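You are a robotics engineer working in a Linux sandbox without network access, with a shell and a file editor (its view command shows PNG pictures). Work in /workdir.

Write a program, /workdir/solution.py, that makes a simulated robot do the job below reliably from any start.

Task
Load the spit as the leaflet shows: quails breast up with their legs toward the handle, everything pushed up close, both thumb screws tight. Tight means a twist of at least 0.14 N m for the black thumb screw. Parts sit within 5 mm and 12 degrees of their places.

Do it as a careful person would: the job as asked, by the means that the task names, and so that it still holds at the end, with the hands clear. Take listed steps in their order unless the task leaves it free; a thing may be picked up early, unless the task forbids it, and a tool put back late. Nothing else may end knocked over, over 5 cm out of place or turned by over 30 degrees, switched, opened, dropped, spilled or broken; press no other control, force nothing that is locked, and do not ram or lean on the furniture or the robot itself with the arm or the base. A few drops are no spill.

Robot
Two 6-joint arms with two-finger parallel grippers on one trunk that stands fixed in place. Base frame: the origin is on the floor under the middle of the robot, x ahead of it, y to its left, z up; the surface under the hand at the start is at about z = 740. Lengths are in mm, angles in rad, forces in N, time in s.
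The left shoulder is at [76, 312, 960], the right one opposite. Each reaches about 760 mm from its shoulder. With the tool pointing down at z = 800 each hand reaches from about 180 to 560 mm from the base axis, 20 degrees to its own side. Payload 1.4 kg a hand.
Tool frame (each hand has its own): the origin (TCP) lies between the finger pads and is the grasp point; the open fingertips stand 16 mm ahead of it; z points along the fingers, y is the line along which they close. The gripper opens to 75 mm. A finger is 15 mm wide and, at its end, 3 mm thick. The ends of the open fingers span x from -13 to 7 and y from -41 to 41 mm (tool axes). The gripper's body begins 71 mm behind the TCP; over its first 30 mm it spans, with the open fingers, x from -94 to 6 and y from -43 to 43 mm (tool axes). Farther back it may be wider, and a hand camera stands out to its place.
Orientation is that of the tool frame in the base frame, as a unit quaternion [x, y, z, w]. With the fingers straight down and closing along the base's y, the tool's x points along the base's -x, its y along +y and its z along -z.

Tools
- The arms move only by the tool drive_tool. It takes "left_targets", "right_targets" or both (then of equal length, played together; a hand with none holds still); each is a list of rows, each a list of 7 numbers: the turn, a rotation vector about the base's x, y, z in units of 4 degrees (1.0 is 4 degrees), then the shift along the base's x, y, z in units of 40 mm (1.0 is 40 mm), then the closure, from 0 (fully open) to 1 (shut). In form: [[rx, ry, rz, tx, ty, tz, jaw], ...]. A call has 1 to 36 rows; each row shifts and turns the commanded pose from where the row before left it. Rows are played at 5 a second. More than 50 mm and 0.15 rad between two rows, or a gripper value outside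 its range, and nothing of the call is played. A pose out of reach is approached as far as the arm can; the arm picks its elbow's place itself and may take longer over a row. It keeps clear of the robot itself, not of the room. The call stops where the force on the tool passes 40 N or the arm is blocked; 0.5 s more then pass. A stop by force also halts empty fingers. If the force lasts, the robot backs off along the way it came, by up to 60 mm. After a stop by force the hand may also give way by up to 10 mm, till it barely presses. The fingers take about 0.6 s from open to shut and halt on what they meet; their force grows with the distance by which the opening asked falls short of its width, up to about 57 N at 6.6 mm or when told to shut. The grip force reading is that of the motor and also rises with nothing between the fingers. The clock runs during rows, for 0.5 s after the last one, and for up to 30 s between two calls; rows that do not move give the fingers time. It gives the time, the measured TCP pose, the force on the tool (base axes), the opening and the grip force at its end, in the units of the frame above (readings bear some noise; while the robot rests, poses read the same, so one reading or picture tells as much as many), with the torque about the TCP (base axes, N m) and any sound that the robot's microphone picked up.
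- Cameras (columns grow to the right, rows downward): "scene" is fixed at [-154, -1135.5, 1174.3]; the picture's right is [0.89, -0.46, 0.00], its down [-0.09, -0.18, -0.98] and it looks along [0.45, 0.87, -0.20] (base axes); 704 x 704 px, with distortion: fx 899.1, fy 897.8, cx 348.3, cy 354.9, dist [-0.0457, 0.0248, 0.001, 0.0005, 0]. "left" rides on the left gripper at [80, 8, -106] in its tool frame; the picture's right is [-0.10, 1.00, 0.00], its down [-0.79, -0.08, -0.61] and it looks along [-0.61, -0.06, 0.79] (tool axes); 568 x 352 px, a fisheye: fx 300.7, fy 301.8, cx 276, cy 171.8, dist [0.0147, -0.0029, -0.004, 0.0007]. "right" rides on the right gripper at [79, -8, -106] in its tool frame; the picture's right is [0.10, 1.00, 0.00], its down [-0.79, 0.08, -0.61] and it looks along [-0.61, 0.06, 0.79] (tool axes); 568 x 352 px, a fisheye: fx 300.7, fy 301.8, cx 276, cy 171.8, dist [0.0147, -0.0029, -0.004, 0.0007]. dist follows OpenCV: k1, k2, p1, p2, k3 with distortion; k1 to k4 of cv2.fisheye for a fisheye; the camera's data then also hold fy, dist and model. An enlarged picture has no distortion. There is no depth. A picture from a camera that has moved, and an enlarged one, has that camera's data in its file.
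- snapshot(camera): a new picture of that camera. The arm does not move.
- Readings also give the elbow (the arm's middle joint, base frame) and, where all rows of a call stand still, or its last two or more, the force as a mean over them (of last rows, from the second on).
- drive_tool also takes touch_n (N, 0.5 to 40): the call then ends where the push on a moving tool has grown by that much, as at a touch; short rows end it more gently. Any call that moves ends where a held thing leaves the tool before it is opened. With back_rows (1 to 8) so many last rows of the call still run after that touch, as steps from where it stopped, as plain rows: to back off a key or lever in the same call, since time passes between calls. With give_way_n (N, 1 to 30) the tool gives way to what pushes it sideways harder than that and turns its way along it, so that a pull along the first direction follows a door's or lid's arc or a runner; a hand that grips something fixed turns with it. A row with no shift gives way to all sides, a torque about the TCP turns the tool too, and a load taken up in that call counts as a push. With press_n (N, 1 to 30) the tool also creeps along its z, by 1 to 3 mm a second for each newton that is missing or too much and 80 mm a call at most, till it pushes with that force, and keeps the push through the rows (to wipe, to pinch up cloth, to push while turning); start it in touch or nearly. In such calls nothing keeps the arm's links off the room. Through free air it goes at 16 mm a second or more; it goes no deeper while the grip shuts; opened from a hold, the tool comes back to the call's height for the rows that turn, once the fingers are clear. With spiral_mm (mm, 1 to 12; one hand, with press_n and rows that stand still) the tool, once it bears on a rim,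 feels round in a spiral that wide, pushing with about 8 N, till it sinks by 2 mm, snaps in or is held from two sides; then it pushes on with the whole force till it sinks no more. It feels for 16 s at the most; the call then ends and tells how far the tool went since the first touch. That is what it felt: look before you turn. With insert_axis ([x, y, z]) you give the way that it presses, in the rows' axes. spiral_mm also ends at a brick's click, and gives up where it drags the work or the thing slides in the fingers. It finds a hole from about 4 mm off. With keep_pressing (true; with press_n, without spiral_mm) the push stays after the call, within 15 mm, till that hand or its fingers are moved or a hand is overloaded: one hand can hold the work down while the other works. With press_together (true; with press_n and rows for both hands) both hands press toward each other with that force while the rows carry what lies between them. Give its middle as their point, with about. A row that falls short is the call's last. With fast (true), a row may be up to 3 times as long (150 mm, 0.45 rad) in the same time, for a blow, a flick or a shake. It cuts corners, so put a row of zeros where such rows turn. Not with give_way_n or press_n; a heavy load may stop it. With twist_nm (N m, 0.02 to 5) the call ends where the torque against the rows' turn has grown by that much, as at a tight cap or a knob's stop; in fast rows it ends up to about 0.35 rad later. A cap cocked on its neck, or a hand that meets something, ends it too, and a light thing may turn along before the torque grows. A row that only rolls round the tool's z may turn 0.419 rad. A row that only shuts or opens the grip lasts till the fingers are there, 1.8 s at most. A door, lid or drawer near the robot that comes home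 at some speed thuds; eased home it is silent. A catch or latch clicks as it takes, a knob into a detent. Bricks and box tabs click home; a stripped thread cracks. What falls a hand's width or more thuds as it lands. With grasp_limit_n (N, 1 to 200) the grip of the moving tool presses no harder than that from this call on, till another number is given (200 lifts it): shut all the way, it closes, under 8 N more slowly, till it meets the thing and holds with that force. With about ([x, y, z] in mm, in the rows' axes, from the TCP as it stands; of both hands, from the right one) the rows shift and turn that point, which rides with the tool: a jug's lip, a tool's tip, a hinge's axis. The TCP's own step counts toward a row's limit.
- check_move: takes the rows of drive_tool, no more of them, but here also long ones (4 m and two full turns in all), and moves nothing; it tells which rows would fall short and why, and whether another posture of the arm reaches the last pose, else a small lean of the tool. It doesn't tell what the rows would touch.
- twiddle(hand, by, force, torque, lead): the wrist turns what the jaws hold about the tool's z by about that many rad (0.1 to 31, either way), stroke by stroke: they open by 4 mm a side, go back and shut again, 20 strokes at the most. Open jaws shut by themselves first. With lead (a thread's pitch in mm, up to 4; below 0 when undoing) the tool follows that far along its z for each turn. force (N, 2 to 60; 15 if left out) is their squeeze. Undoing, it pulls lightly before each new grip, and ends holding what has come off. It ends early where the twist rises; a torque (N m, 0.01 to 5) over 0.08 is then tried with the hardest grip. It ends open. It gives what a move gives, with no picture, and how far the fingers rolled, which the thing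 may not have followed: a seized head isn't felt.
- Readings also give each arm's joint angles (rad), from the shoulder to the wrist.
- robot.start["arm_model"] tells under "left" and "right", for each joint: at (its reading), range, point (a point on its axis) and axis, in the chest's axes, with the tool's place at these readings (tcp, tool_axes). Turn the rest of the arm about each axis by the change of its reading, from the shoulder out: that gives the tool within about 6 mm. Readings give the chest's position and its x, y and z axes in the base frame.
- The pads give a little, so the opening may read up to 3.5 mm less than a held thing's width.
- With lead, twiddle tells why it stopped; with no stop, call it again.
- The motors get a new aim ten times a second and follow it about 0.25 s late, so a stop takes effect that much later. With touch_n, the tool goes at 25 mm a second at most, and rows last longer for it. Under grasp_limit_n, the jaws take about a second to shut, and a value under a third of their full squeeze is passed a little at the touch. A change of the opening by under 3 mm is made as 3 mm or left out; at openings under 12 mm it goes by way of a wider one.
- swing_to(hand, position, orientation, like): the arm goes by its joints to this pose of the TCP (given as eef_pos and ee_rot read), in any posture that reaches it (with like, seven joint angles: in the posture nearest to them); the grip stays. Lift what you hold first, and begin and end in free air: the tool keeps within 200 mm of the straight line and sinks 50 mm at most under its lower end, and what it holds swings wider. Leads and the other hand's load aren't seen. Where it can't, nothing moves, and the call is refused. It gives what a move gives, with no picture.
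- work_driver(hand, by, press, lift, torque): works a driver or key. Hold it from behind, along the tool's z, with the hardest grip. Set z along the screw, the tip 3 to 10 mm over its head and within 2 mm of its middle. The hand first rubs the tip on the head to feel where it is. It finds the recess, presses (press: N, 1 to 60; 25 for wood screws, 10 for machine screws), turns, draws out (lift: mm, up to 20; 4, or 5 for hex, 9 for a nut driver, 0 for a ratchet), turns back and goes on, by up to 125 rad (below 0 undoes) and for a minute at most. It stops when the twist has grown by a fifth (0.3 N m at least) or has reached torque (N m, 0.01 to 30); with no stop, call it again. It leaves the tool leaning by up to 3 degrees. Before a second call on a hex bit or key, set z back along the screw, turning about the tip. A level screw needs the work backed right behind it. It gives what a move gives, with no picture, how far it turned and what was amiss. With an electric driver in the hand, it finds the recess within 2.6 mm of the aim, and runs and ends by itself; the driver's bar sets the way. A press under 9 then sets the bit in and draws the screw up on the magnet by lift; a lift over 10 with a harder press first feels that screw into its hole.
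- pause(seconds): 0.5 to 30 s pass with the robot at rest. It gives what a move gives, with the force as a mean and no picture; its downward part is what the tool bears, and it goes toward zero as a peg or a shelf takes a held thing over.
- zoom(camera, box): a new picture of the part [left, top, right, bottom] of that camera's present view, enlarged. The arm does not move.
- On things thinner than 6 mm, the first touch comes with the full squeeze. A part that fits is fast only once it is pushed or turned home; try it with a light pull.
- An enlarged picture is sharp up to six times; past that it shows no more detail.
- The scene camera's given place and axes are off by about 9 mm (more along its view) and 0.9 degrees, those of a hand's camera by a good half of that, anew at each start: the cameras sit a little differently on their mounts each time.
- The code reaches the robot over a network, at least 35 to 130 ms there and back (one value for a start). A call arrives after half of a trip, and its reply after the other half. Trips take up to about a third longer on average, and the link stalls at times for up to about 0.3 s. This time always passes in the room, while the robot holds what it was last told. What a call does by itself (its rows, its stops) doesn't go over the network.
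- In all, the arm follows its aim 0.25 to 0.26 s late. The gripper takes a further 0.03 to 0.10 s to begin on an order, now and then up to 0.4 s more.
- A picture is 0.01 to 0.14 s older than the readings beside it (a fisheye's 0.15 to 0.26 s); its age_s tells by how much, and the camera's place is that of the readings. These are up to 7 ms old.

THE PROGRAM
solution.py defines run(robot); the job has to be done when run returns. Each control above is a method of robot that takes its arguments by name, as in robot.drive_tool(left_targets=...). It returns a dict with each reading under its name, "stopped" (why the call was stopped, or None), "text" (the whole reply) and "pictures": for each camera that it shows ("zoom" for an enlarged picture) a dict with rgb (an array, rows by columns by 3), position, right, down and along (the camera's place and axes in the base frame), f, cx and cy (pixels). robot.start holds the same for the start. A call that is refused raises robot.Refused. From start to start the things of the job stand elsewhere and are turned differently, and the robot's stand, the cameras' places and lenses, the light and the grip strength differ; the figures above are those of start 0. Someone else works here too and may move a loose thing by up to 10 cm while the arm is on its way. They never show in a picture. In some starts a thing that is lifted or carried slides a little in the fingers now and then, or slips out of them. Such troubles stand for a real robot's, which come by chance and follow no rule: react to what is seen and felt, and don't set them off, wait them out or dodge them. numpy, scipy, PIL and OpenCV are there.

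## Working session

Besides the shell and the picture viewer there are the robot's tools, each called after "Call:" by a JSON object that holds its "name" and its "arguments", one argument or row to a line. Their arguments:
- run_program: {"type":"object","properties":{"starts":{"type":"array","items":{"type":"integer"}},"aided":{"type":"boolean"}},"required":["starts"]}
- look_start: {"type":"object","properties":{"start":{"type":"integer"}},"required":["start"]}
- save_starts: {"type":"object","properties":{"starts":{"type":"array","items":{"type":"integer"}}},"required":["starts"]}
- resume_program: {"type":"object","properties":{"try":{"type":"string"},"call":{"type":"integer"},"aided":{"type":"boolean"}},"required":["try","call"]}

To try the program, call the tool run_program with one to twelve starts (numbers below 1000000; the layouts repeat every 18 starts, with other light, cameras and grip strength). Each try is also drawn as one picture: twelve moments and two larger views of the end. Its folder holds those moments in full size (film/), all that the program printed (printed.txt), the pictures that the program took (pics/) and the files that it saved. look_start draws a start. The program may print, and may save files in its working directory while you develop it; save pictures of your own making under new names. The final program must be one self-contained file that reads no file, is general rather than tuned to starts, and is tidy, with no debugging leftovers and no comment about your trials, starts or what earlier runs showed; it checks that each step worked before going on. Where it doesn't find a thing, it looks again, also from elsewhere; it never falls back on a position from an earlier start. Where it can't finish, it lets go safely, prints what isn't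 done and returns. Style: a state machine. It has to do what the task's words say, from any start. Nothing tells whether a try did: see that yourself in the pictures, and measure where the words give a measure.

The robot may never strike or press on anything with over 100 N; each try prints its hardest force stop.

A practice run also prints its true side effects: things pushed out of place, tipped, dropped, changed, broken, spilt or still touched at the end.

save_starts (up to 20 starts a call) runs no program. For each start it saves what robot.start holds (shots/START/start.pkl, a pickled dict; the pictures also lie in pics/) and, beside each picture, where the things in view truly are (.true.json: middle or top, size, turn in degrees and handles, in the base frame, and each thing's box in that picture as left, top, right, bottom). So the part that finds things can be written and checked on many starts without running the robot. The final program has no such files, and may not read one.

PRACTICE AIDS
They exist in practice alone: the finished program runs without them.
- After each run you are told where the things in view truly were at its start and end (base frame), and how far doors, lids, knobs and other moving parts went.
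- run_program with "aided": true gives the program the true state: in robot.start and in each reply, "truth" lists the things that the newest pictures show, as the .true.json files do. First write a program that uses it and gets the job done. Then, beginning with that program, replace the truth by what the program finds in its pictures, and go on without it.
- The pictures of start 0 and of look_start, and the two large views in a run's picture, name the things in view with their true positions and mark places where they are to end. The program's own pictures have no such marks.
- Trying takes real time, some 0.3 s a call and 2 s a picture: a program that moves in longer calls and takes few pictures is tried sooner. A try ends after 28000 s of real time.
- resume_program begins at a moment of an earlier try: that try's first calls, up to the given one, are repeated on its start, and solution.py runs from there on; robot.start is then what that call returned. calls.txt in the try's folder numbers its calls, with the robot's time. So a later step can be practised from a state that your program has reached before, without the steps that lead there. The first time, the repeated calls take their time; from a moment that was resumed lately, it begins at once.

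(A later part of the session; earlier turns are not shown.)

```bash
cd /workdir && cat src/h_plans.py src/i_hands.py
```

```text
# ---------------------------------------------------------------------------
# Choosing grips
# ---------------------------------------------------------------------------
Mount = collections.namedtuple("Mount", "arm grip flip")
Mount.__doc__ = """A grip in the part's frame with which an arm can put it on the spit, turned by flip."""
Lay = collections.namedtuple("Lay", "cost rest T")
Lay.__doc__ = """A pose above the origin from which a part, when it is let go, tips into a rest."""
Take = collections.namedtuple("Take", "cost arm grip lays")
Take.__doc__ = """A grip for moving a part on the table, and the lays that it allows."""
Drag = collections.namedtuple("Drag", "cost arm tool shift")
Drag.__doc__ = """A pose of the shut fingers on top of a part, and the shift by which they draw it along the table."""


def grip_cost(world, arm, T, option, skip):
    """How awkward a grip on a thing at T is; infinite if it cannot be done."""
    tool = T @ option.T
    q = arm.reach(tool, 0.08)
    if q is None or tool[2, 2] > -0.33 or arm.reach(backed(tool, APPROACH), 0.08) is None:
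        return np.inf
    opening = min(option.width + option.spare, FULL_OPENING)
    pieces = hand_at(tool, opening)
    low = min(piece.low[2] for piece in pieces) - TABLE
    gap = world.gap(pieces + hand_at(tool, option.width)[:2] + hand_at(tool, 0)[:1], skip, 10.0) if low > 1.8 else low
    for distance in (APPROACH, APPROACH / 2):
        gap = world.gap(hand_at(backed(tool, distance), opening), skip, gap) if gap > 2.0 else gap
    if gap <= 2.0:
        return np.inf
    return (option.cost + 0.15 * norm(q - READY) + 0.2 * (10 - gap) + 0.1 * max(6 - low, 0)
            + 1.5 * max(0.9 - q[2] + ELBOW_BEND, 0) + 2 * world.failures_near(tool))


def best_mount(world, thing, T, mounts):
    """The cheapest of the mounts by which the thing can be taken at T, after its cost."""
    options = [(grip_cost(world, mount.arm, T, mount.grip, (thing,)), mount) for mount in mounts]
    return min(options, key=lambda option: option[0], default=(np.inf, None))


def ways_to_lay(name, rests):
    kind = kind_of(name)
    angles = {"handle": (0.2,), "bearing": (0.2, 0.38), "quail": (0.3, 0.55)}.get(name, (0.25, 0.45))
    axes = {"handle": [EX], "bearing": [EY], "quail": [EX]}.get(name, [EX, EY])
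    tips = [np.zeros(3)] + [way * angle * axis for way in (1, -1) for angle in angles for axis in axes]
    lays = []
    for rest, alike, tip in itertools.product(rests, kind.alike, tips):
        T = turned(rest @ alike, tip, rest[:3, 3])
        rise = np.subtract(*(apply(level, kind.shape.corners)[:, 2].min() for level in (rest, T)))
        lays.append(Lay(1.5 * norm(tip), rest, shifted(T, rise * EZ)))
    return lays


def tilt_cost(tilt):
    return np.where(tilt < 1.22, 0.3 * tilt + 0.5 * tilt ** 2, np.inf)


@functools.cache
def hand_corners(opening):
    return np.concatenate([apply(piece.T, piece.shape.corners) for piece in hand_at(np.eye(4), opening)])


def lean_costs(heights, tool, opening, room):
    """How awkwardly a hand at a pose in a part's frame leans, for each row that gives heights above the table."""
    low = (apply(tool, hand_corners(round(opening))) @ heights[:, :3].T + heights[:, 3]).min(0)
    return np.where(low > room, tilt_cost(np.arccos(np.clip(-heights[:, :3] @ tool[:3, 2], -1, 1))), np.inf)


def fitted_grips(thing, hold, R, cost, spare=11.0):
    """Yields the grips with the tool's axes R whose pads both bear on the hold, the deepest first."""
    middle = apply(thing.T, hold.middle)
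    x, y, z = ((apply(thing.T, thing.shape.points) - middle) @ R).T
    own = np.abs(y) < hold.width / 2 + 8
    for depth in (9, 6.5, 4, 2, 0, -2, -4, -6)[2 * (thing.name == "handle"):]:
        back, thick = (np.interp(depth - z, (0, 27, 49, 60), values) for values in ((-7, -34, -67, -96), (3, 8, 15, 21)))
        swept = (z < depth + 1.5) & (x < 6.5) & (x > back - 2)
        borne = y[own & (z < depth - 2.5) & (x < 3.5) & (x > back + 1)]
        if not len(borne) or min(borne.max(), -borne.min()) < (0.46 * hold.width - 0.4 if hold.round else 0.4 * hold.width):
            return
        width, centre = np.ptp(y[swept & own]), (y[swept & own].max() + y[swept & own].min()) / 2
        tool = pose(R, middle + R @ (-2, centre, depth - 16))
        if width < min(FULL_OPENING - spare, hold.width + 4 if hold.round else np.inf) \
                and (np.abs(y - centre) - thick > (width + spare) / 2 + 2)[swept & ~own].all() \
                and apply(tool, hand_corners(round(width + spare)))[:, 2].min() > TABLE + 2.5:
            yield Grip(inverse(thing.T) @ tool, width, cost + 0.06 * max(4 - depth, 0), spare, max(width - hold.width, 0))


def downward_directions():
    for tilt in np.arange(8) * 0.17:
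        count = max(1, int(np.sin(tilt) * 30))
        for azimuth in np.arange(count) * 2 * np.pi / count:
            yield np.array([np.sin(tilt) * np.cos(azimuth), np.sin(tilt) * np.sin(azimuth), -np.cos(tilt)])


def ways_to_take(world, arms, thing, rests):
    """Yields grips for moving a part, good ones first, with which it can be laid in one of the rests."""
    lays, options, spins = ways_to_lay(thing.name, rests), [], np.arange(24)[:, None] * np.pi / 12
    heights, tipping = np.array([lay.T[2] for lay in lays]), np.array([lay.cost for lay in lays])
    into, now = inverse(thing.T), thing.T[2:3] - (0, 0, 0, TABLE)
    for hold, z in itertools.product(kind_of(thing.name).holds, downward_directions()):
        axis = thing.T[:3, :3] @ hold.axis
        across = unit(np.cross(z, axis + 1e-3 * EY))
        closings = across * np.cos(spins) + np.cross(z, across) * np.sin(spins)
        askew = (np.arcsin if hold.round else np.arccos)(np.minimum(np.abs(closings @ axis), 1))
        for k in np.flatnonzero(askew < (0.45 if hold.round or thing.name == "quail" else 0.8)):
            tool = pose(np.c_[np.cross(closings[k], z), closings[k], z], apply(thing.T, hold.middle) - 16 * z)
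            leans = lean_costs(np.r_[now, heights], into @ tool, hold.width + 11, -3.0)
            lean = max(leans[0], (leans[1:] + tipping).min())
            options.append((hold.cost + 2.5 * askew[k] + 0.5 * abs(closings[k, 2]) + lean, hold, tool))
    for cost, hold, tool in sorted((option for option in options if np.isfinite(option[0])), key=lambda option: option[0]):
        able = [arm for arm in arms if arm.reach(tool, 0.06) is not None]
        for option in fitted_grips(thing, hold, tool[:3, :3], cost) if able else ():
            costs = lean_costs(heights, option.T, option.width + option.spare, 2.5) + tipping
            fitting = [lays[k] for k in np.argsort(costs)[:4] if np.isfinite(costs[k])]
            if fitting:
                takes = [Take(grip_cost(world, arm, thing.T, option, (thing,)), arm, option, fitting) for arm in able]
                yield from (take for take in takes if np.isfinite(take.cost))
                break


def best_takes(world, arms, thing, rests):
    return sorted(itertools.islice(ways_to_take(world, arms, thing, rests), 24), key=lambda take: take.cost)[:8]


def takes_in_the_open(arms, thing):
    """The best grips for righting a toppled part if it lay on a bare table, turned this way or that."""
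    poses = [pose(turn(yaw * EZ) @ thing.T[:3, :3], (420, 100, thing.place[2])) for yaw in np.arange(3) * 2.1]
    return [take for T in poses for take in best_takes(World(), arms, Thing(thing.name, thing.shape, T), next_rests(thing))[:2]]


def ways_to_drag(world, arms, thing, outward):
    """Yields ways to drag a part outward along the table."""
    points, options = apply(thing.T, thing.shape.points), []
    tips = np.array([(x, y, 16) for x in (-5, 6.5) for y in (-3, 3)])
    for x in (0, -20, 20, -38, 38) if thing.name == "handle" else (0,):
        spot = apply(thing.T, x * EX)
        spot[2] = points[norm((points - spot)[:, :2]) < 12, 2].max(initial=spot[2])
        for z, spin in itertools.product(downward_directions(), np.arange(18) * np.pi / 9):
            R = turn(spin * z) @ axes_from(EY, z)
            ends = tips @ R.T
            edge = np.r_[ends.mean(0)[:2] - 5 * z[:2], ends[:, 2].min()]
            options.append((0.03 * norm(spot - thing.place) + 0.5 * z @ outward, pose(R, spot - edge)))
    for cost, tool in sorted(options, key=lambda option: option[0]):
        able = [arm for arm in arms if arm.reach(tool, 0.12) is not None]
        if not able or min(piece.low[2] for piece in hand_at(tool, 0)) < TABLE + 8:
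            continue
        gap = world.gap(hand_at(shifted(tool, 7 * EZ), 0) + hand_at(shifted(tool, -5 * EZ), 0), (thing,), 8.0)
        for angle, length in itertools.product((0, 0.4, -0.4, 0.8, -0.8, 1.2, -1.2, 1.5, -1.5), (90, 60, 35)) if gap > 3 else ():
            shift = length * turn(angle * EZ) @ outward
            able_too = [arm for arm in able if arm.reach(shifted(tool, shift), 0.1) is not None]
            if able_too and all(world.gap(hand_at(shifted(tool, share * shift), 0) +
                                          [Thing("", thing.shape, shifted(thing.T, share * shift))], (thing,), 4.0) > 3
                                for share in np.linspace(1, 0, length // 12, endpoint=False)):
                yield Drag(cost + 0.3 * (8 - gap) - 0.04 * shift @ outward + 2 * world.failures_near(tool),
                           able_too[0], tool, shift)
                break


def free_places(world, thing, rest, near):
    """Yields level poses at which a part lies free on the table, the nearest to a point first."""
    for x, y in sorted(itertools.product(range(260, 631, 35), range(-515, 516, 35)), key=lambda spot: norm(spot - near)):
        for yaw in np.arange(12) * np.pi / 6 if cv2.pointPolygonTest(world.border, (x, y), True) > 55 else ():
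            place = pose(turn(yaw * EZ), (x, y, TABLE))
            if world.gap([Thing("", thing.shape, place @ rest)], (thing,), 20.0) >= 20:
                yield place


def plan_transfer(world, later, takes, thing, mounts):
    """One of the takes, and a pose to let go at, from which the thing comes to lie where a mount can take it.

    later is the world as it will be by then."""
    best, least = (np.inf, None, None), min(take.cost + take.grip.cost for take in takes)
    handy = np.array([400, 150 * np.mean([mount.arm.side for mount in mounts])])
    for count, place in enumerate(free_places(later, thing, takes[0].lays[0].rest, handy)):
        if best[0] < least + 2 + 0.004 * count:
            break
        afterwards = {}
        for take, lay in ((take, lay) for take in takes for lay in take.lays):
            if id(lay.rest) not in afterwards:
                afterwards[id(lay.rest)] = min(best_mount(later, thing, place @ lay.rest, mounts)[0], 8.0)
            cost = afterwards[id(lay.rest)] + take.cost + lay.cost
            if cost + take.grip.cost < best[0]:
                cost += grip_cost(world, take.arm, place @ lay.T, take.grip, (thing,))
                best = min(best, (cost, take, place @ lay.T), key=lambda entry: entry[0])
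    if best[1] is None:
        raise Trouble("there is no place to lay the %s" % thing.name)
    return best[1:]


# ---------------------------------------------------------------------------
# Handling parts
# ---------------------------------------------------------------------------
class Hands:
    """Taking, checking and putting down parts. upset: the kinds of part that may lie any way up."""

    def __init__(self, robot):
        self.arms = left, right = Arm(robot, "left", 1), Arm(robot, "right", -1)
        left.partner, right.partner = right, left
        self.world = World()
        self.upset = {"screw"}

    def use(self, arm, opening=None):
        """Gets the other arm out of the way and sets the fingers."""
        if norm(arm.partner.q - PARKED) > 0.2:
            self.world.travel(arm.partner, PARKED)
        if opening is not None and abs(opening - arm.opening) > 1:
            arm.set_fingers(opening, grasp_limit_n=20)

    def nearest_arm(self, point):
        return self.arms[0 if point[1] > 0 else 1]

    def go(self, arm, tool):
        q = arm.reach(tool, 0.04)
        if q is None:
            raise Trouble("the %s arm does not reach where it has to go" % arm.name)
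        self.world.travel(arm, q)

    def close_views(self, point, size, count, target=(), arm=None, wishes=None):
        """Enlarged views of a point from several sides."""
        arm, views = arm or self.nearest_arm(point), []
        self.use(arm, FULL_OPENING)
        for wish in wishes or [None] * count:
            lines = [unit(point - view.eye) for view in views]
            self.world.travel(arm, self.world.viewpoint(arm, point, target, lines, wish=wish))
            views.append(arm.zoom(point, size))
        return views

    def views_of(self, thing, count):
        views = self.close_views(thing.place, view_size(thing), count, [thing])
        return self.world.screen(views, thing.place, view_size(thing) / 2, [thing])

    def observe(self, thing, count=2):
        """Measures a part that lies on the table."""
        views = self.views_of(thing, count)
        T, found = locate(thing.name, swung(thing.T, EZ, (0, -0.12, 0.12, -0.25, 0.25)), grid([12, 12, 6]), views,
                          lying(thing.name, is_toppled(thing)))
        if found < kind_of(thing.name).sure + 0.1:
            found, T = max((found, T), fit_at_spot(thing.name, np.r_[thing.place[:2], TABLE], views, True),
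                           key=lambda result: result[0])
        if found < kind_of(thing.name).sure:
            raise Missing("the %s is not where it was" % thing.name)
        error = T[2, 3] - settled(thing.name, T)[2, 3]
        thing.put(shifted(T, -0.6 * error * EZ * (abs(error) < 8 and thing.name not in ("quail", "screw"))))

    def take(self, arm, thing, option, look=True):
        """Shuts the fingers on a part, after a last look at it from close by."""
        kind, T = kind_of(thing.name), thing.T
        self.use(arm, min(option.width + option.spare, FULL_OPENING))
        self.go(arm, backed(T @ option.T, APPROACH))
        if look:
            views = self.world.screen([arm.zoom(thing.place, view_size(thing))], thing.place, 50, [thing])
            sight = unit(thing.place - views[0].eye)
            level = unit(np.cross(sight, EZ))
            other = np.cross(level, sight) * [2.2, 2.2, 1]  # The part's height is known better than its place.
            shifts = grid([7, 7, 0], 1.0) @ [level, other / (other @ np.cross(level, sight)), sight]
            T, found = locate(thing.name, swung(T, EZ, (0, -0.08, 0.08)), shifts, views, (0.03, 0.03, 0.05, 1.5, 1.5, 1.2))
            if found < 0.85 * kind.sure:
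                raise Missing("the %s is not where it was" % thing.name)
        goal = T @ option.T
        arm.glide(backed(goal, 12))
        arm.settle(backed(goal, 12), 1.8, 2, [goal[:3, 2]])
        arm.glide(goal, 5)
        if arm.settle(goal, 1.2, 3) > 3 and arm.settle(goal, 2.0, 3) > 4:
            raise self.world.failure(goal, "the fingers do not get round the %s" % thing.name)
        grasp, slack = inverse(T) @ arm.tool, 10.5 if thing.name == "quail" else 2.5
        arm.set_fingers(0, grasp_limit_n=kind.squeeze)
        if not -slack - option.give < arm.width - option.width < slack:
            raise self.world.failure(goal, "the fingers did not get hold of the %s" % thing.name)
        arm.held, arm.grasp, arm.held_width, arm.taken_at = thing, grasp, arm.width, None

    def lift(self, arm, thing, option):
        """Takes a part and raises it, or draws it out where there is no room above."""
        self.take(arm, thing, option)
        back = -APPROACH * arm.tool[:3, 2]
        arm.taken_at = arm.tool, max((24 * EZ, 14 * EZ + back / 2, back), key=lambda shift: min(
            self.world.gap(hand_at(shifted(arm.tool, share * shift), arm.width), (thing,), 4.0) for share in (0.5, 1)))
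        arm.withdraw(arm.taken_at[1])

    def drag(self, arm, thing, tool, shift):
        """Draws a part along the table under the tips of the shut fingers."""
        above, push = shifted(tool, 6 * EZ), np.r_[0, 0, 0, -3 * EZ]
        self.use(arm, 0)
        self.go(arm, above)
        if arm.settle(above, 1.5, 3) > 5:
            raise self.world.failure(tool, "the fingers do not get over the %s" % thing.name)
        if arm.slide(above, -EZ, 13, 2.0, 5) > 11.5:
            raise self.world.failure(tool, "the fingers do not touch the %s" % thing.name)
        start = arm.tool
        arm.follow([arm.q], load=push)
        arm.glide(shifted(start, shift), 8, load=push)
        thing.put(shifted(thing.T, difference(arm.tool, start)[3:] * [1, 1, 0]))
        arm.follow([arm.q], load=np.zeros(6))
        arm.withdraw(10 * EZ)

    def view_of_hold(self, arm, centre=(0, 0, 0)):
        """An enlarged view of the held part, round a point in its frame."""
        thing, place = arm.held, apply(arm.held_pose, centre)
        return self.world.screen([arm.zoom(place, view_size(thing) + 25)], place, 50, [thing, *self.world.named("rod")])[0]

    def check_hold(self, arm, centre=(0, 0, 0)):
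        """Measures how the held part sits in the fingers; returns the view."""
        view, name = self.view_of_hold(arm, centre), arm.held.name
        tool, soft, sure = arm.tool, name == "quail", kind_of(name).sure
        tips = apply(tool, (0, 0, 8))
        guesses = swung(arm.held_pose, tool[:3, 2], (0, -0.1, 0.1, -0.2, 0.2) if soft else (0,), tips)
        spread = (0.05, 0.06, 0.08, 3, 3, 3) if soft else (0.05, 0.05, 0.05, 1.5, 1.5, 1.5)
        T, found = locate(name, guesses, grid([4, 6, 0] if soft else [2, 0, 2], 1.0) @ tool[:3, :3].T, [view], spread)
        if found < sure + 0.1 and not soft:
            guesses = swung(arm.held_pose, tool[:3, 1], np.arange(-4, 5) * 0.1, tips)
            wider = locate(name, guesses, grid([9, 3, 6], 1.5) @ tool[:3, :3].T, [view], spread)
            T, found = wider if wider[1] > found + 0.06 else (T, found)
        if found < (0.95 if soft else 0.6) * sure:
            raise Trouble("the %s does not sit in the fingers as it should" % name)
        arm.grasp = inverse(T) @ tool
        return view

    def let_go(self, arm, spare):
        """Opens the fingers, at first only so far that the part settles between them, and draws the hand back."""
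        thing, width = arm.held, arm.width
        arm.relax()
        thing.put(arm.held_pose)
        arm.held = None
        if spare > 10:
            arm.set_fingers(width + 4.5)
        arm.set_fingers(min(width + spare, FULL_OPENING))
        arm.withdraw(-35 * arm.tool[:3, 2])

    def put_down(self, arm, tool, way_out=22 * EZ, doubt=0.0):
        """Brings the hand to about a pose, against way_out, until its load touches the table; then lets go."""
        thing, out = arm.held, unit(way_out)
        tool = shifted(tool, max(TABLE - 3 - apply(tool @ inverse(arm.grasp), thing.shape.corners)[:, 2].min(), 0) * EZ)
        self.go(arm, shifted(tool, way_out))
        start = shifted(tool, (7 + doubt) * out)
        arm.glide(start)
        arm.settle(start, 2.0, 1)
        arm.slide(start, -out, 9 + doubt, 1.0, 5)
        self.let_go(arm, 10)
        thing.put(settled(thing.name, thing.T))
```

```bash
cd /workdir && cat src/m_job.py
```

```text
# ---------------------------------------------------------------------------
# The job as a state machine: each state is a method that returns the next state
# ---------------------------------------------------------------------------
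class Job(Screwer):
    def __init__(self, robot):
        super().__init__(robot)
        self.views = self.part = self.arm = self.flip = self.handle_seat = None
        self.robot, self.screws, self.counts, self.lean = robot, [], collections.Counter(), 0.0

    @property
    def step(self):
        return LEAFLET_STEPS[len(self.loaded)] if len(self.loaded) < len(LEAFLET_STEPS) else None

    @property
    def fork(self):
        """The end fork that gets the next screw."""
        return [thing for thing in self.loaded if thing.name == "end fork"][len(self.screws)]

    def loose(self, *names):
        return [thing for thing in self.world.named(*names) if thing not in self.loaded + self.screws]

    def finished_world(self):
        world = copy.copy(self.world)
        world.things = world.things + [Thing(step.name, kind_of(step.name).shape, self.slot(step.seat) @ step.flip)
                                       for step in LEAFLET_STEPS[len(self.loaded):]]
        return world

    def mounts_for(self, name):
        """The grips for the next part of a kind."""
        if name == "screw":
            world = self.finished_world()
            forks = [thing for thing in world.named("end fork") if thing.low[2] > TABLE + 40]
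            return self.screw_mounts(world, max(forks, key=lambda fork: fork.place[1] * (-1 if self.screws else 1)))
        return self.rod_mounts(next(step for step in LEAFLET_STEPS[len(self.loaded):] if step.name == name))

    def ways_to_move(self, thing, mounts):
        """Grips for carrying a part, the grips for it afterwards, and a way to drag it if carrying is awkward.

        A toppled part that is hard to right where it lies is first taken into the open as it is."""
        takes = best_takes(self.world, self.arms, thing, next_rests(thing))
        if is_toppled(thing) and (not takes or takes[0].cost > 3.5):
            later = takes_in_the_open(self.arms, thing)
            if later and (not takes or takes[0].cost > min(take.cost for take in later) + 1.2):
                rest = settled(thing.name, thing.T)
                plain = best_takes(self.world, self.arms, thing, [pose(rest[:3, :3], (rest[2, 3] - TABLE) * EZ)])
                if plain and (not takes or plain[0].cost < takes[0].cost - 1):
                    takes, mounts = plain, [Mount(arm, take.grip, None) for take in later for arm in self.arms]
        if thing.name == "quail" or (takes and (takes[0].cost < 4.5 or thing.name == "end fork")):
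            return takes, mounts, None
        outward = -self.rod.T[:3, 1]
        drags = itertools.islice(ways_to_drag(self.world, self.arms, thing, outward), 20)
        return takes, mounts, min((drag for drag in drags if not takes or drag.shift @ outward > 30),
                                  key=lambda drag: drag.cost, default=None)

    def transfer(self, thing, mounts):
        """Lays a part where, and how, it can be taken for the spit, or at least drags it nearer; then looks at it."""
        takes, mounts, drag = self.ways_to_move(thing, mounts)
        if drag:
            before = thing.T
            self.drag(drag.arm, thing, drag.tool, drag.shift)
            places = [thing.T, before, between(before, thing.T, 0.5)]
        elif takes:
            take, T = plan_transfer(self.world, self.finished_world(), takes, thing, mounts)
            self.lift(take.arm, thing, take.grip)
            self.put_down(take.arm, T @ take.arm.grasp)
            places = [thing.T]
        else:
            raise Trouble("no hand gets at the %s" % thing.name)
        for T in places:
            thing.put(T)
            with contextlib.suppress(Missing):
                return self.observe(thing)
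        raise Missing("the %s is not where it was put" % thing.name)

    def gets_shut_in(self, thing):
        """Whether the loaded spit would put a part out of reach."""
        if thing.name == "bearing" or thing.gap(Thing("", ROD, shifted(self.rod.T, -60 * EZ)), 110.0) >= 110:
            return False
        later = self.finished_world()
        return best_mount(later, thing, thing.T, self.mounts_for(thing.name))[0] > 3 and \
            not any(take.cost < 2.7 for take in best_takes(later, self.arms, thing, next_rests(thing)))

    def on_spit(self, T):
        """Whether the part at work, at T, is on the rod or, for a screw, in its boss."""
        if self.part.name == "screw":
            return self.step is None and norm(apply(T, (SCREW_REACH - 4) * EX) - apply(self.fork.T, BOSS_TOP * EZ)) < 3.5
        return self.off_rod(T) < 14 and self.station(T) < self.length - 10 - 12 * (self.part.name != "handle")

    def free_hands(self):
        """Leaves what a hand holds on the rod, or puts it back on the table, and draws the hand back."""
        for arm in self.arms:
            if not arm.in_step:
                arm.regain_aim()
            if arm.held and (not arm.taken_at or (self.step and self.on_spit(arm.held_pose))):
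                self.let_go(arm, 12)
            elif arm.held:
                way_off = max(self.length + 70 - self.station(arm.held_pose), 1) * self.along
                arm.withdraw(way_off if self.off_rod(arm.held_pose) < 20 else 12 * EZ)
                self.world.bad_poses.append(arm.taken_at[0])
                self.put_down(arm, *arm.taken_at, doubt=10)
            elif self.world.arm_gap(arm, arm.q) < 10:
                arm.set_fingers(min(max(arm.opening, arm.width + 10), FULL_OPENING))
                arm.withdraw(-APPROACH * arm.tool[:3, 2])

    def set_level(self, quail):
        """Sets a loaded quail back on the middle of the rod."""
        self.arm = self.regrip(quail, LEAFLET_STEPS[self.loaded.index(quail)], UNTURNED)
        self.leave_on_rod(self.arm, UNTURNED, False)

    def count(self, what, limit):
        """Counts how often something is tried at the present step."""
        key = what, len(self.loaded), len(self.screws)
        self.counts[key] += 1
        if self.counts[key] > limit:
            raise Stuck("too many tries to " + what)
        return self.counts[key]

    def enter(self, state):
        """Runs one state and returns the next."""
        try:
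            try:
                return getattr(self, state)()
            except (Trouble, self.robot.Refused) as trouble:
                print("Trouble in state %s: %s" % (state, trouble))
                self.count("recover", 8)
                return "recover"
        except Stuck as reason:
            print("Giving up:", reason)
            return "give_up"

    # -- states
    def survey(self):
        self.views = self.look_round()
        return "find_parts"

    def find_parts(self):
        self.take_stock(self.chart_table(self.views), trusting=True)
        self.views = None
        self.level()
        return "gauge"

    def gauge(self):
        self.measure_rod()
        return "search" if self.lacking() else "clear"

    def search(self):
        """Looks for the lacking parts all over the table and, for the part at work, along the rod."""
        self.look_again()
        if self.step and self.flip is not None and self.part.name == self.step.name and self.part.name in self.lacking():
            self.part = Thing(self.part.name, self.part.shape, self.slot(self.length - 25))
            self.seek_on_rod(self.part, self.step, self.flip)
            self.world.things.append(self.part)
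            return "inspect"
        if self.lacking():
            self.upset.update(self.lacking())
            raise Missing("not found: " + ", ".join(self.lacking()))
        return "clear"

    def clear(self):
        """Moves a part that the loaded spit would put out of reach, the nearest first."""
        for thing in sorted(self.loose(*PARTS), key=lambda thing: thing.place[0]) if self.step else ():
            if self.counts[thing] < 6 and self.gets_shut_in(thing) and any(self.ways_to_move(thing, None)[::2]):
                self.part = thing
                self.counts[thing] += 1
                self.observe(thing)
                self.transfer(thing, self.mounts_for(thing.name))
                return "clear"
        return "fetch"

    def fetch(self):
        """Takes the next part with a grip that will do for the spit."""
        if len(self.screws) == 2:
            return "finish"
        name = self.step.name if self.step else "screw"
        mounts = self.mounts_for(name)
        if not mounts:
            raise Trouble("no hand can bring the %s to the spit" % name)
        self.part = part = min(self.loose(name), key=lambda thing: min(best_mount(self.world, thing, thing.T, mounts)[0], 5))
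        self.observe(part)
        for patience in (3.5, 4.0, 4.5, 6.0, np.inf, np.inf, np.inf):
            cost, mount = best_mount(self.world, part, part.T, mounts)
            if cost < patience:
                self.arm, self.flip, self.lean = mount.arm, mount.flip, 0.0
                self.lift(self.arm, part, mount.grip)
                self.check_hold(self.arm)
                moved = difference(inverse(self.arm.grasp), inverse(mount.grip.T))
                if self.step and (norm(moved[:3]) > 0.3 or norm(moved[3:]) > (14 if name == "quail" else 7)):
                    raise Trouble("the %s sits askew in the fingers" % name)
                return "mount" if self.step else "set_screw"
            self.transfer(part, mounts)
        raise Trouble("the %s does not come to lie within reach" % name)

    def mount(self):
        self.thread(self.arm, self.step, self.flip)
        return "advance"

    def advance(self):
        """Takes the held part as far along the rod as this hand can."""
        step, arm = self.step, self.arm
        arrives = seated = self.carry(arm, step, self.flip)
        if arrives and step.entry:
            apart = 1.8 if self.count("get the tines into the quail", 8) % 2 else 3.4
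            offsets = self.lean + apart * np.array([0, 1, -1])
            seated = self.spike(arm, step, offsets) if step.name == "quail" else self.stab(arm, step, self.flip, offsets)
            if not seated:
                self.draw_back(arm, step, self.flip)
        self.leave_on_rod(arm, self.flip, seated)
        if step.name in ("quail", "handle") or arrives != seated:
            return "inspect"
        return "change_hands" if step.entry and not arrives else "push"

    def change_hands(self):
        self.count("take the part along the rod", 12)
        self.arm = self.regrip(self.part, self.step, self.flip)
        return "advance"

    def back_off(self):
        """Draws back a part whose tines, or the tines before it, have gone wrong."""
        step, (s, aside) = self.step, self.on_rod(self.part.T)[:2, 3]
        self.count("draw the part back", 4)
        self.lean = -1.5 * np.sign(aside) * (step.name == "quail")
        self.arm = self.regrip(self.part, step, self.flip, self.seat(step) + step.entry + 12 - s)
        self.draw_back(self.arm, step, self.flip)
        self.leave_on_rod(self.arm, self.flip, False)
        return "inspect"

    def push(self):
        self.push_home(self.part, self.step, self.flip, min(2 + 3 * self.count("push the part home", 10), 14))
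        return "inspect"

    def inspect(self):
        """Looks where the part sits on the rod and decides what it still needs."""
        step, part, soft = self.step, self.part, self.step.name == "quail"
        before = self.loaded[-1:] if self.station(part.T) < step.seat + 60 and step.name != "handle" else []
        self.measure_on_rod(before + [part])
        if before and not self.sits_level(before[0]):
            self.count("level the quail", 4)
            self.set_level(before[0])
            return "inspect"
        s, level = self.station(part.T), self.sits_level(part)
        gap = s - self.seat(step)
        tries = self.count("seat the part", 12) if gap < max(step.entry - 4, 8) else 0
        if level and gap < 2.2 + 0.35 * tries and (s < step.seat + 4.5 or soft or tries > 2):
            self.loaded.append(part)
            return "clear" if self.step else "review"
        if step.entry and tries and gap > (4 if soft else 10) and (not level or tries % 3 == 0):
            return "back_off"
        return "change_hands" if soft or (step.entry and gap > 12) else "push"

    def review(self):
        """Before the screws lock the forks: do all the quails still sit level?"""
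        self.handle_seat = self.station(self.loaded[-1].T)
        for quail in self.loaded[6:1:-2]:
            self.measure_on_rod([quail], 8)
            while not self.sits_level(quail):
                self.count("level the quail", 6)
                self.set_level(quail)
                self.measure_on_rod([quail], 8)
        return "fetch"

    def set_screw(self):
        if not any(self.insert(self.arm, self.fork, self.flip) for _ in range(3)):
            raise Trouble("the screw does not go into the boss")
        self.let_go(self.arm, 14)
        return "turn_screw"

    def turn_screw(self):
        self.measure_screw(self.part, self.fork)
        if not self.turn_knob(self.part, self.fork):
            raise Trouble("the screw does not get tight")
        if self.measure_screw(self.part, self.fork) < LEAD_IN + THREAD_TRAVEL - 1.5:
            raise Trouble("the screw is not all the way in")
        handle = self.loaded[-1]
        self.measure_on_rod([handle])
        if self.station(handle.T) > self.handle_seat + 2.5 and self.count("close up the parts", 20) < 3:
            return "close_up"
        self.screws.append(self.part)
        return "fetch"

    def close_up(self):
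        """The turning has drawn the parts apart, as the handle shows: undoes the screw and pushes them up again."""
        handle = self.loaded[-1]
        shift = (self.handle_seat - self.station(handle.T)) * self.along
        self.turn_knob(self.part, self.fork, undo=True)
        self.push_home(handle, LEAFLET_STEPS[-1], UNTURNED, 10)
        for thing in (self.part, self.fork):
            thing.put(shifted(thing.T, 0.7 * shift))
        return "turn_screw"

    def recover(self):
        """After a trouble: frees the hands and finds out what has become of the part at work."""
        if self.rod is None or self.views:
            return "survey"
        self.free_hands()
        part = self.part
        if self.length is None:
            return "gauge"
        if part not in self.loose(*PARTS):
            return "search" if self.lacking() else "review" if part in self.loaded[8:] else "clear"
        with contextlib.suppress(Missing):
            if not self.on_spit(part.T):
                if part.low[2] > TABLE + 15:
                    part.put(settled(part.name, part.T))
                self.observe(part, 3)
                return "clear"
            if self.step:
                self.seek_on_rod(part, self.step, self.flip)
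                return "inspect"
            self.measure_screw(part, self.fork)
            return "turn_screw"
        self.world.things.remove(part)
        self.upset.add(part.name)
        self.look_near(part.place)
        return "search" if self.lacking() else "clear"

    def give_up(self):
        for attempt in (self.free_hands, self.lower_and_open, self.finish):
            with contextlib.suppress(Trouble, self.robot.Refused):
                attempt()
        left = [step.name for step in LEAFLET_STEPS[len(self.loaded):]] + ["thumb screw"] * (2 - len(self.screws))
        print("Not done:", ", ".join(left) or "drawing the hands back")

    def lower_and_open(self):
        for arm in self.arms:
            if arm.held:
                arm.slide(arm.tool, -EZ, arm.tool[2, 3] - TABLE, 2.0)
                self.let_go(arm, 12)

    def finish(self):
        for arm in self.arms:
            self.world.travel(arm, PARKED)


def run(robot):
    job, state = Job(robot), "survey"
    while state:
        state = job.enter(state)
```

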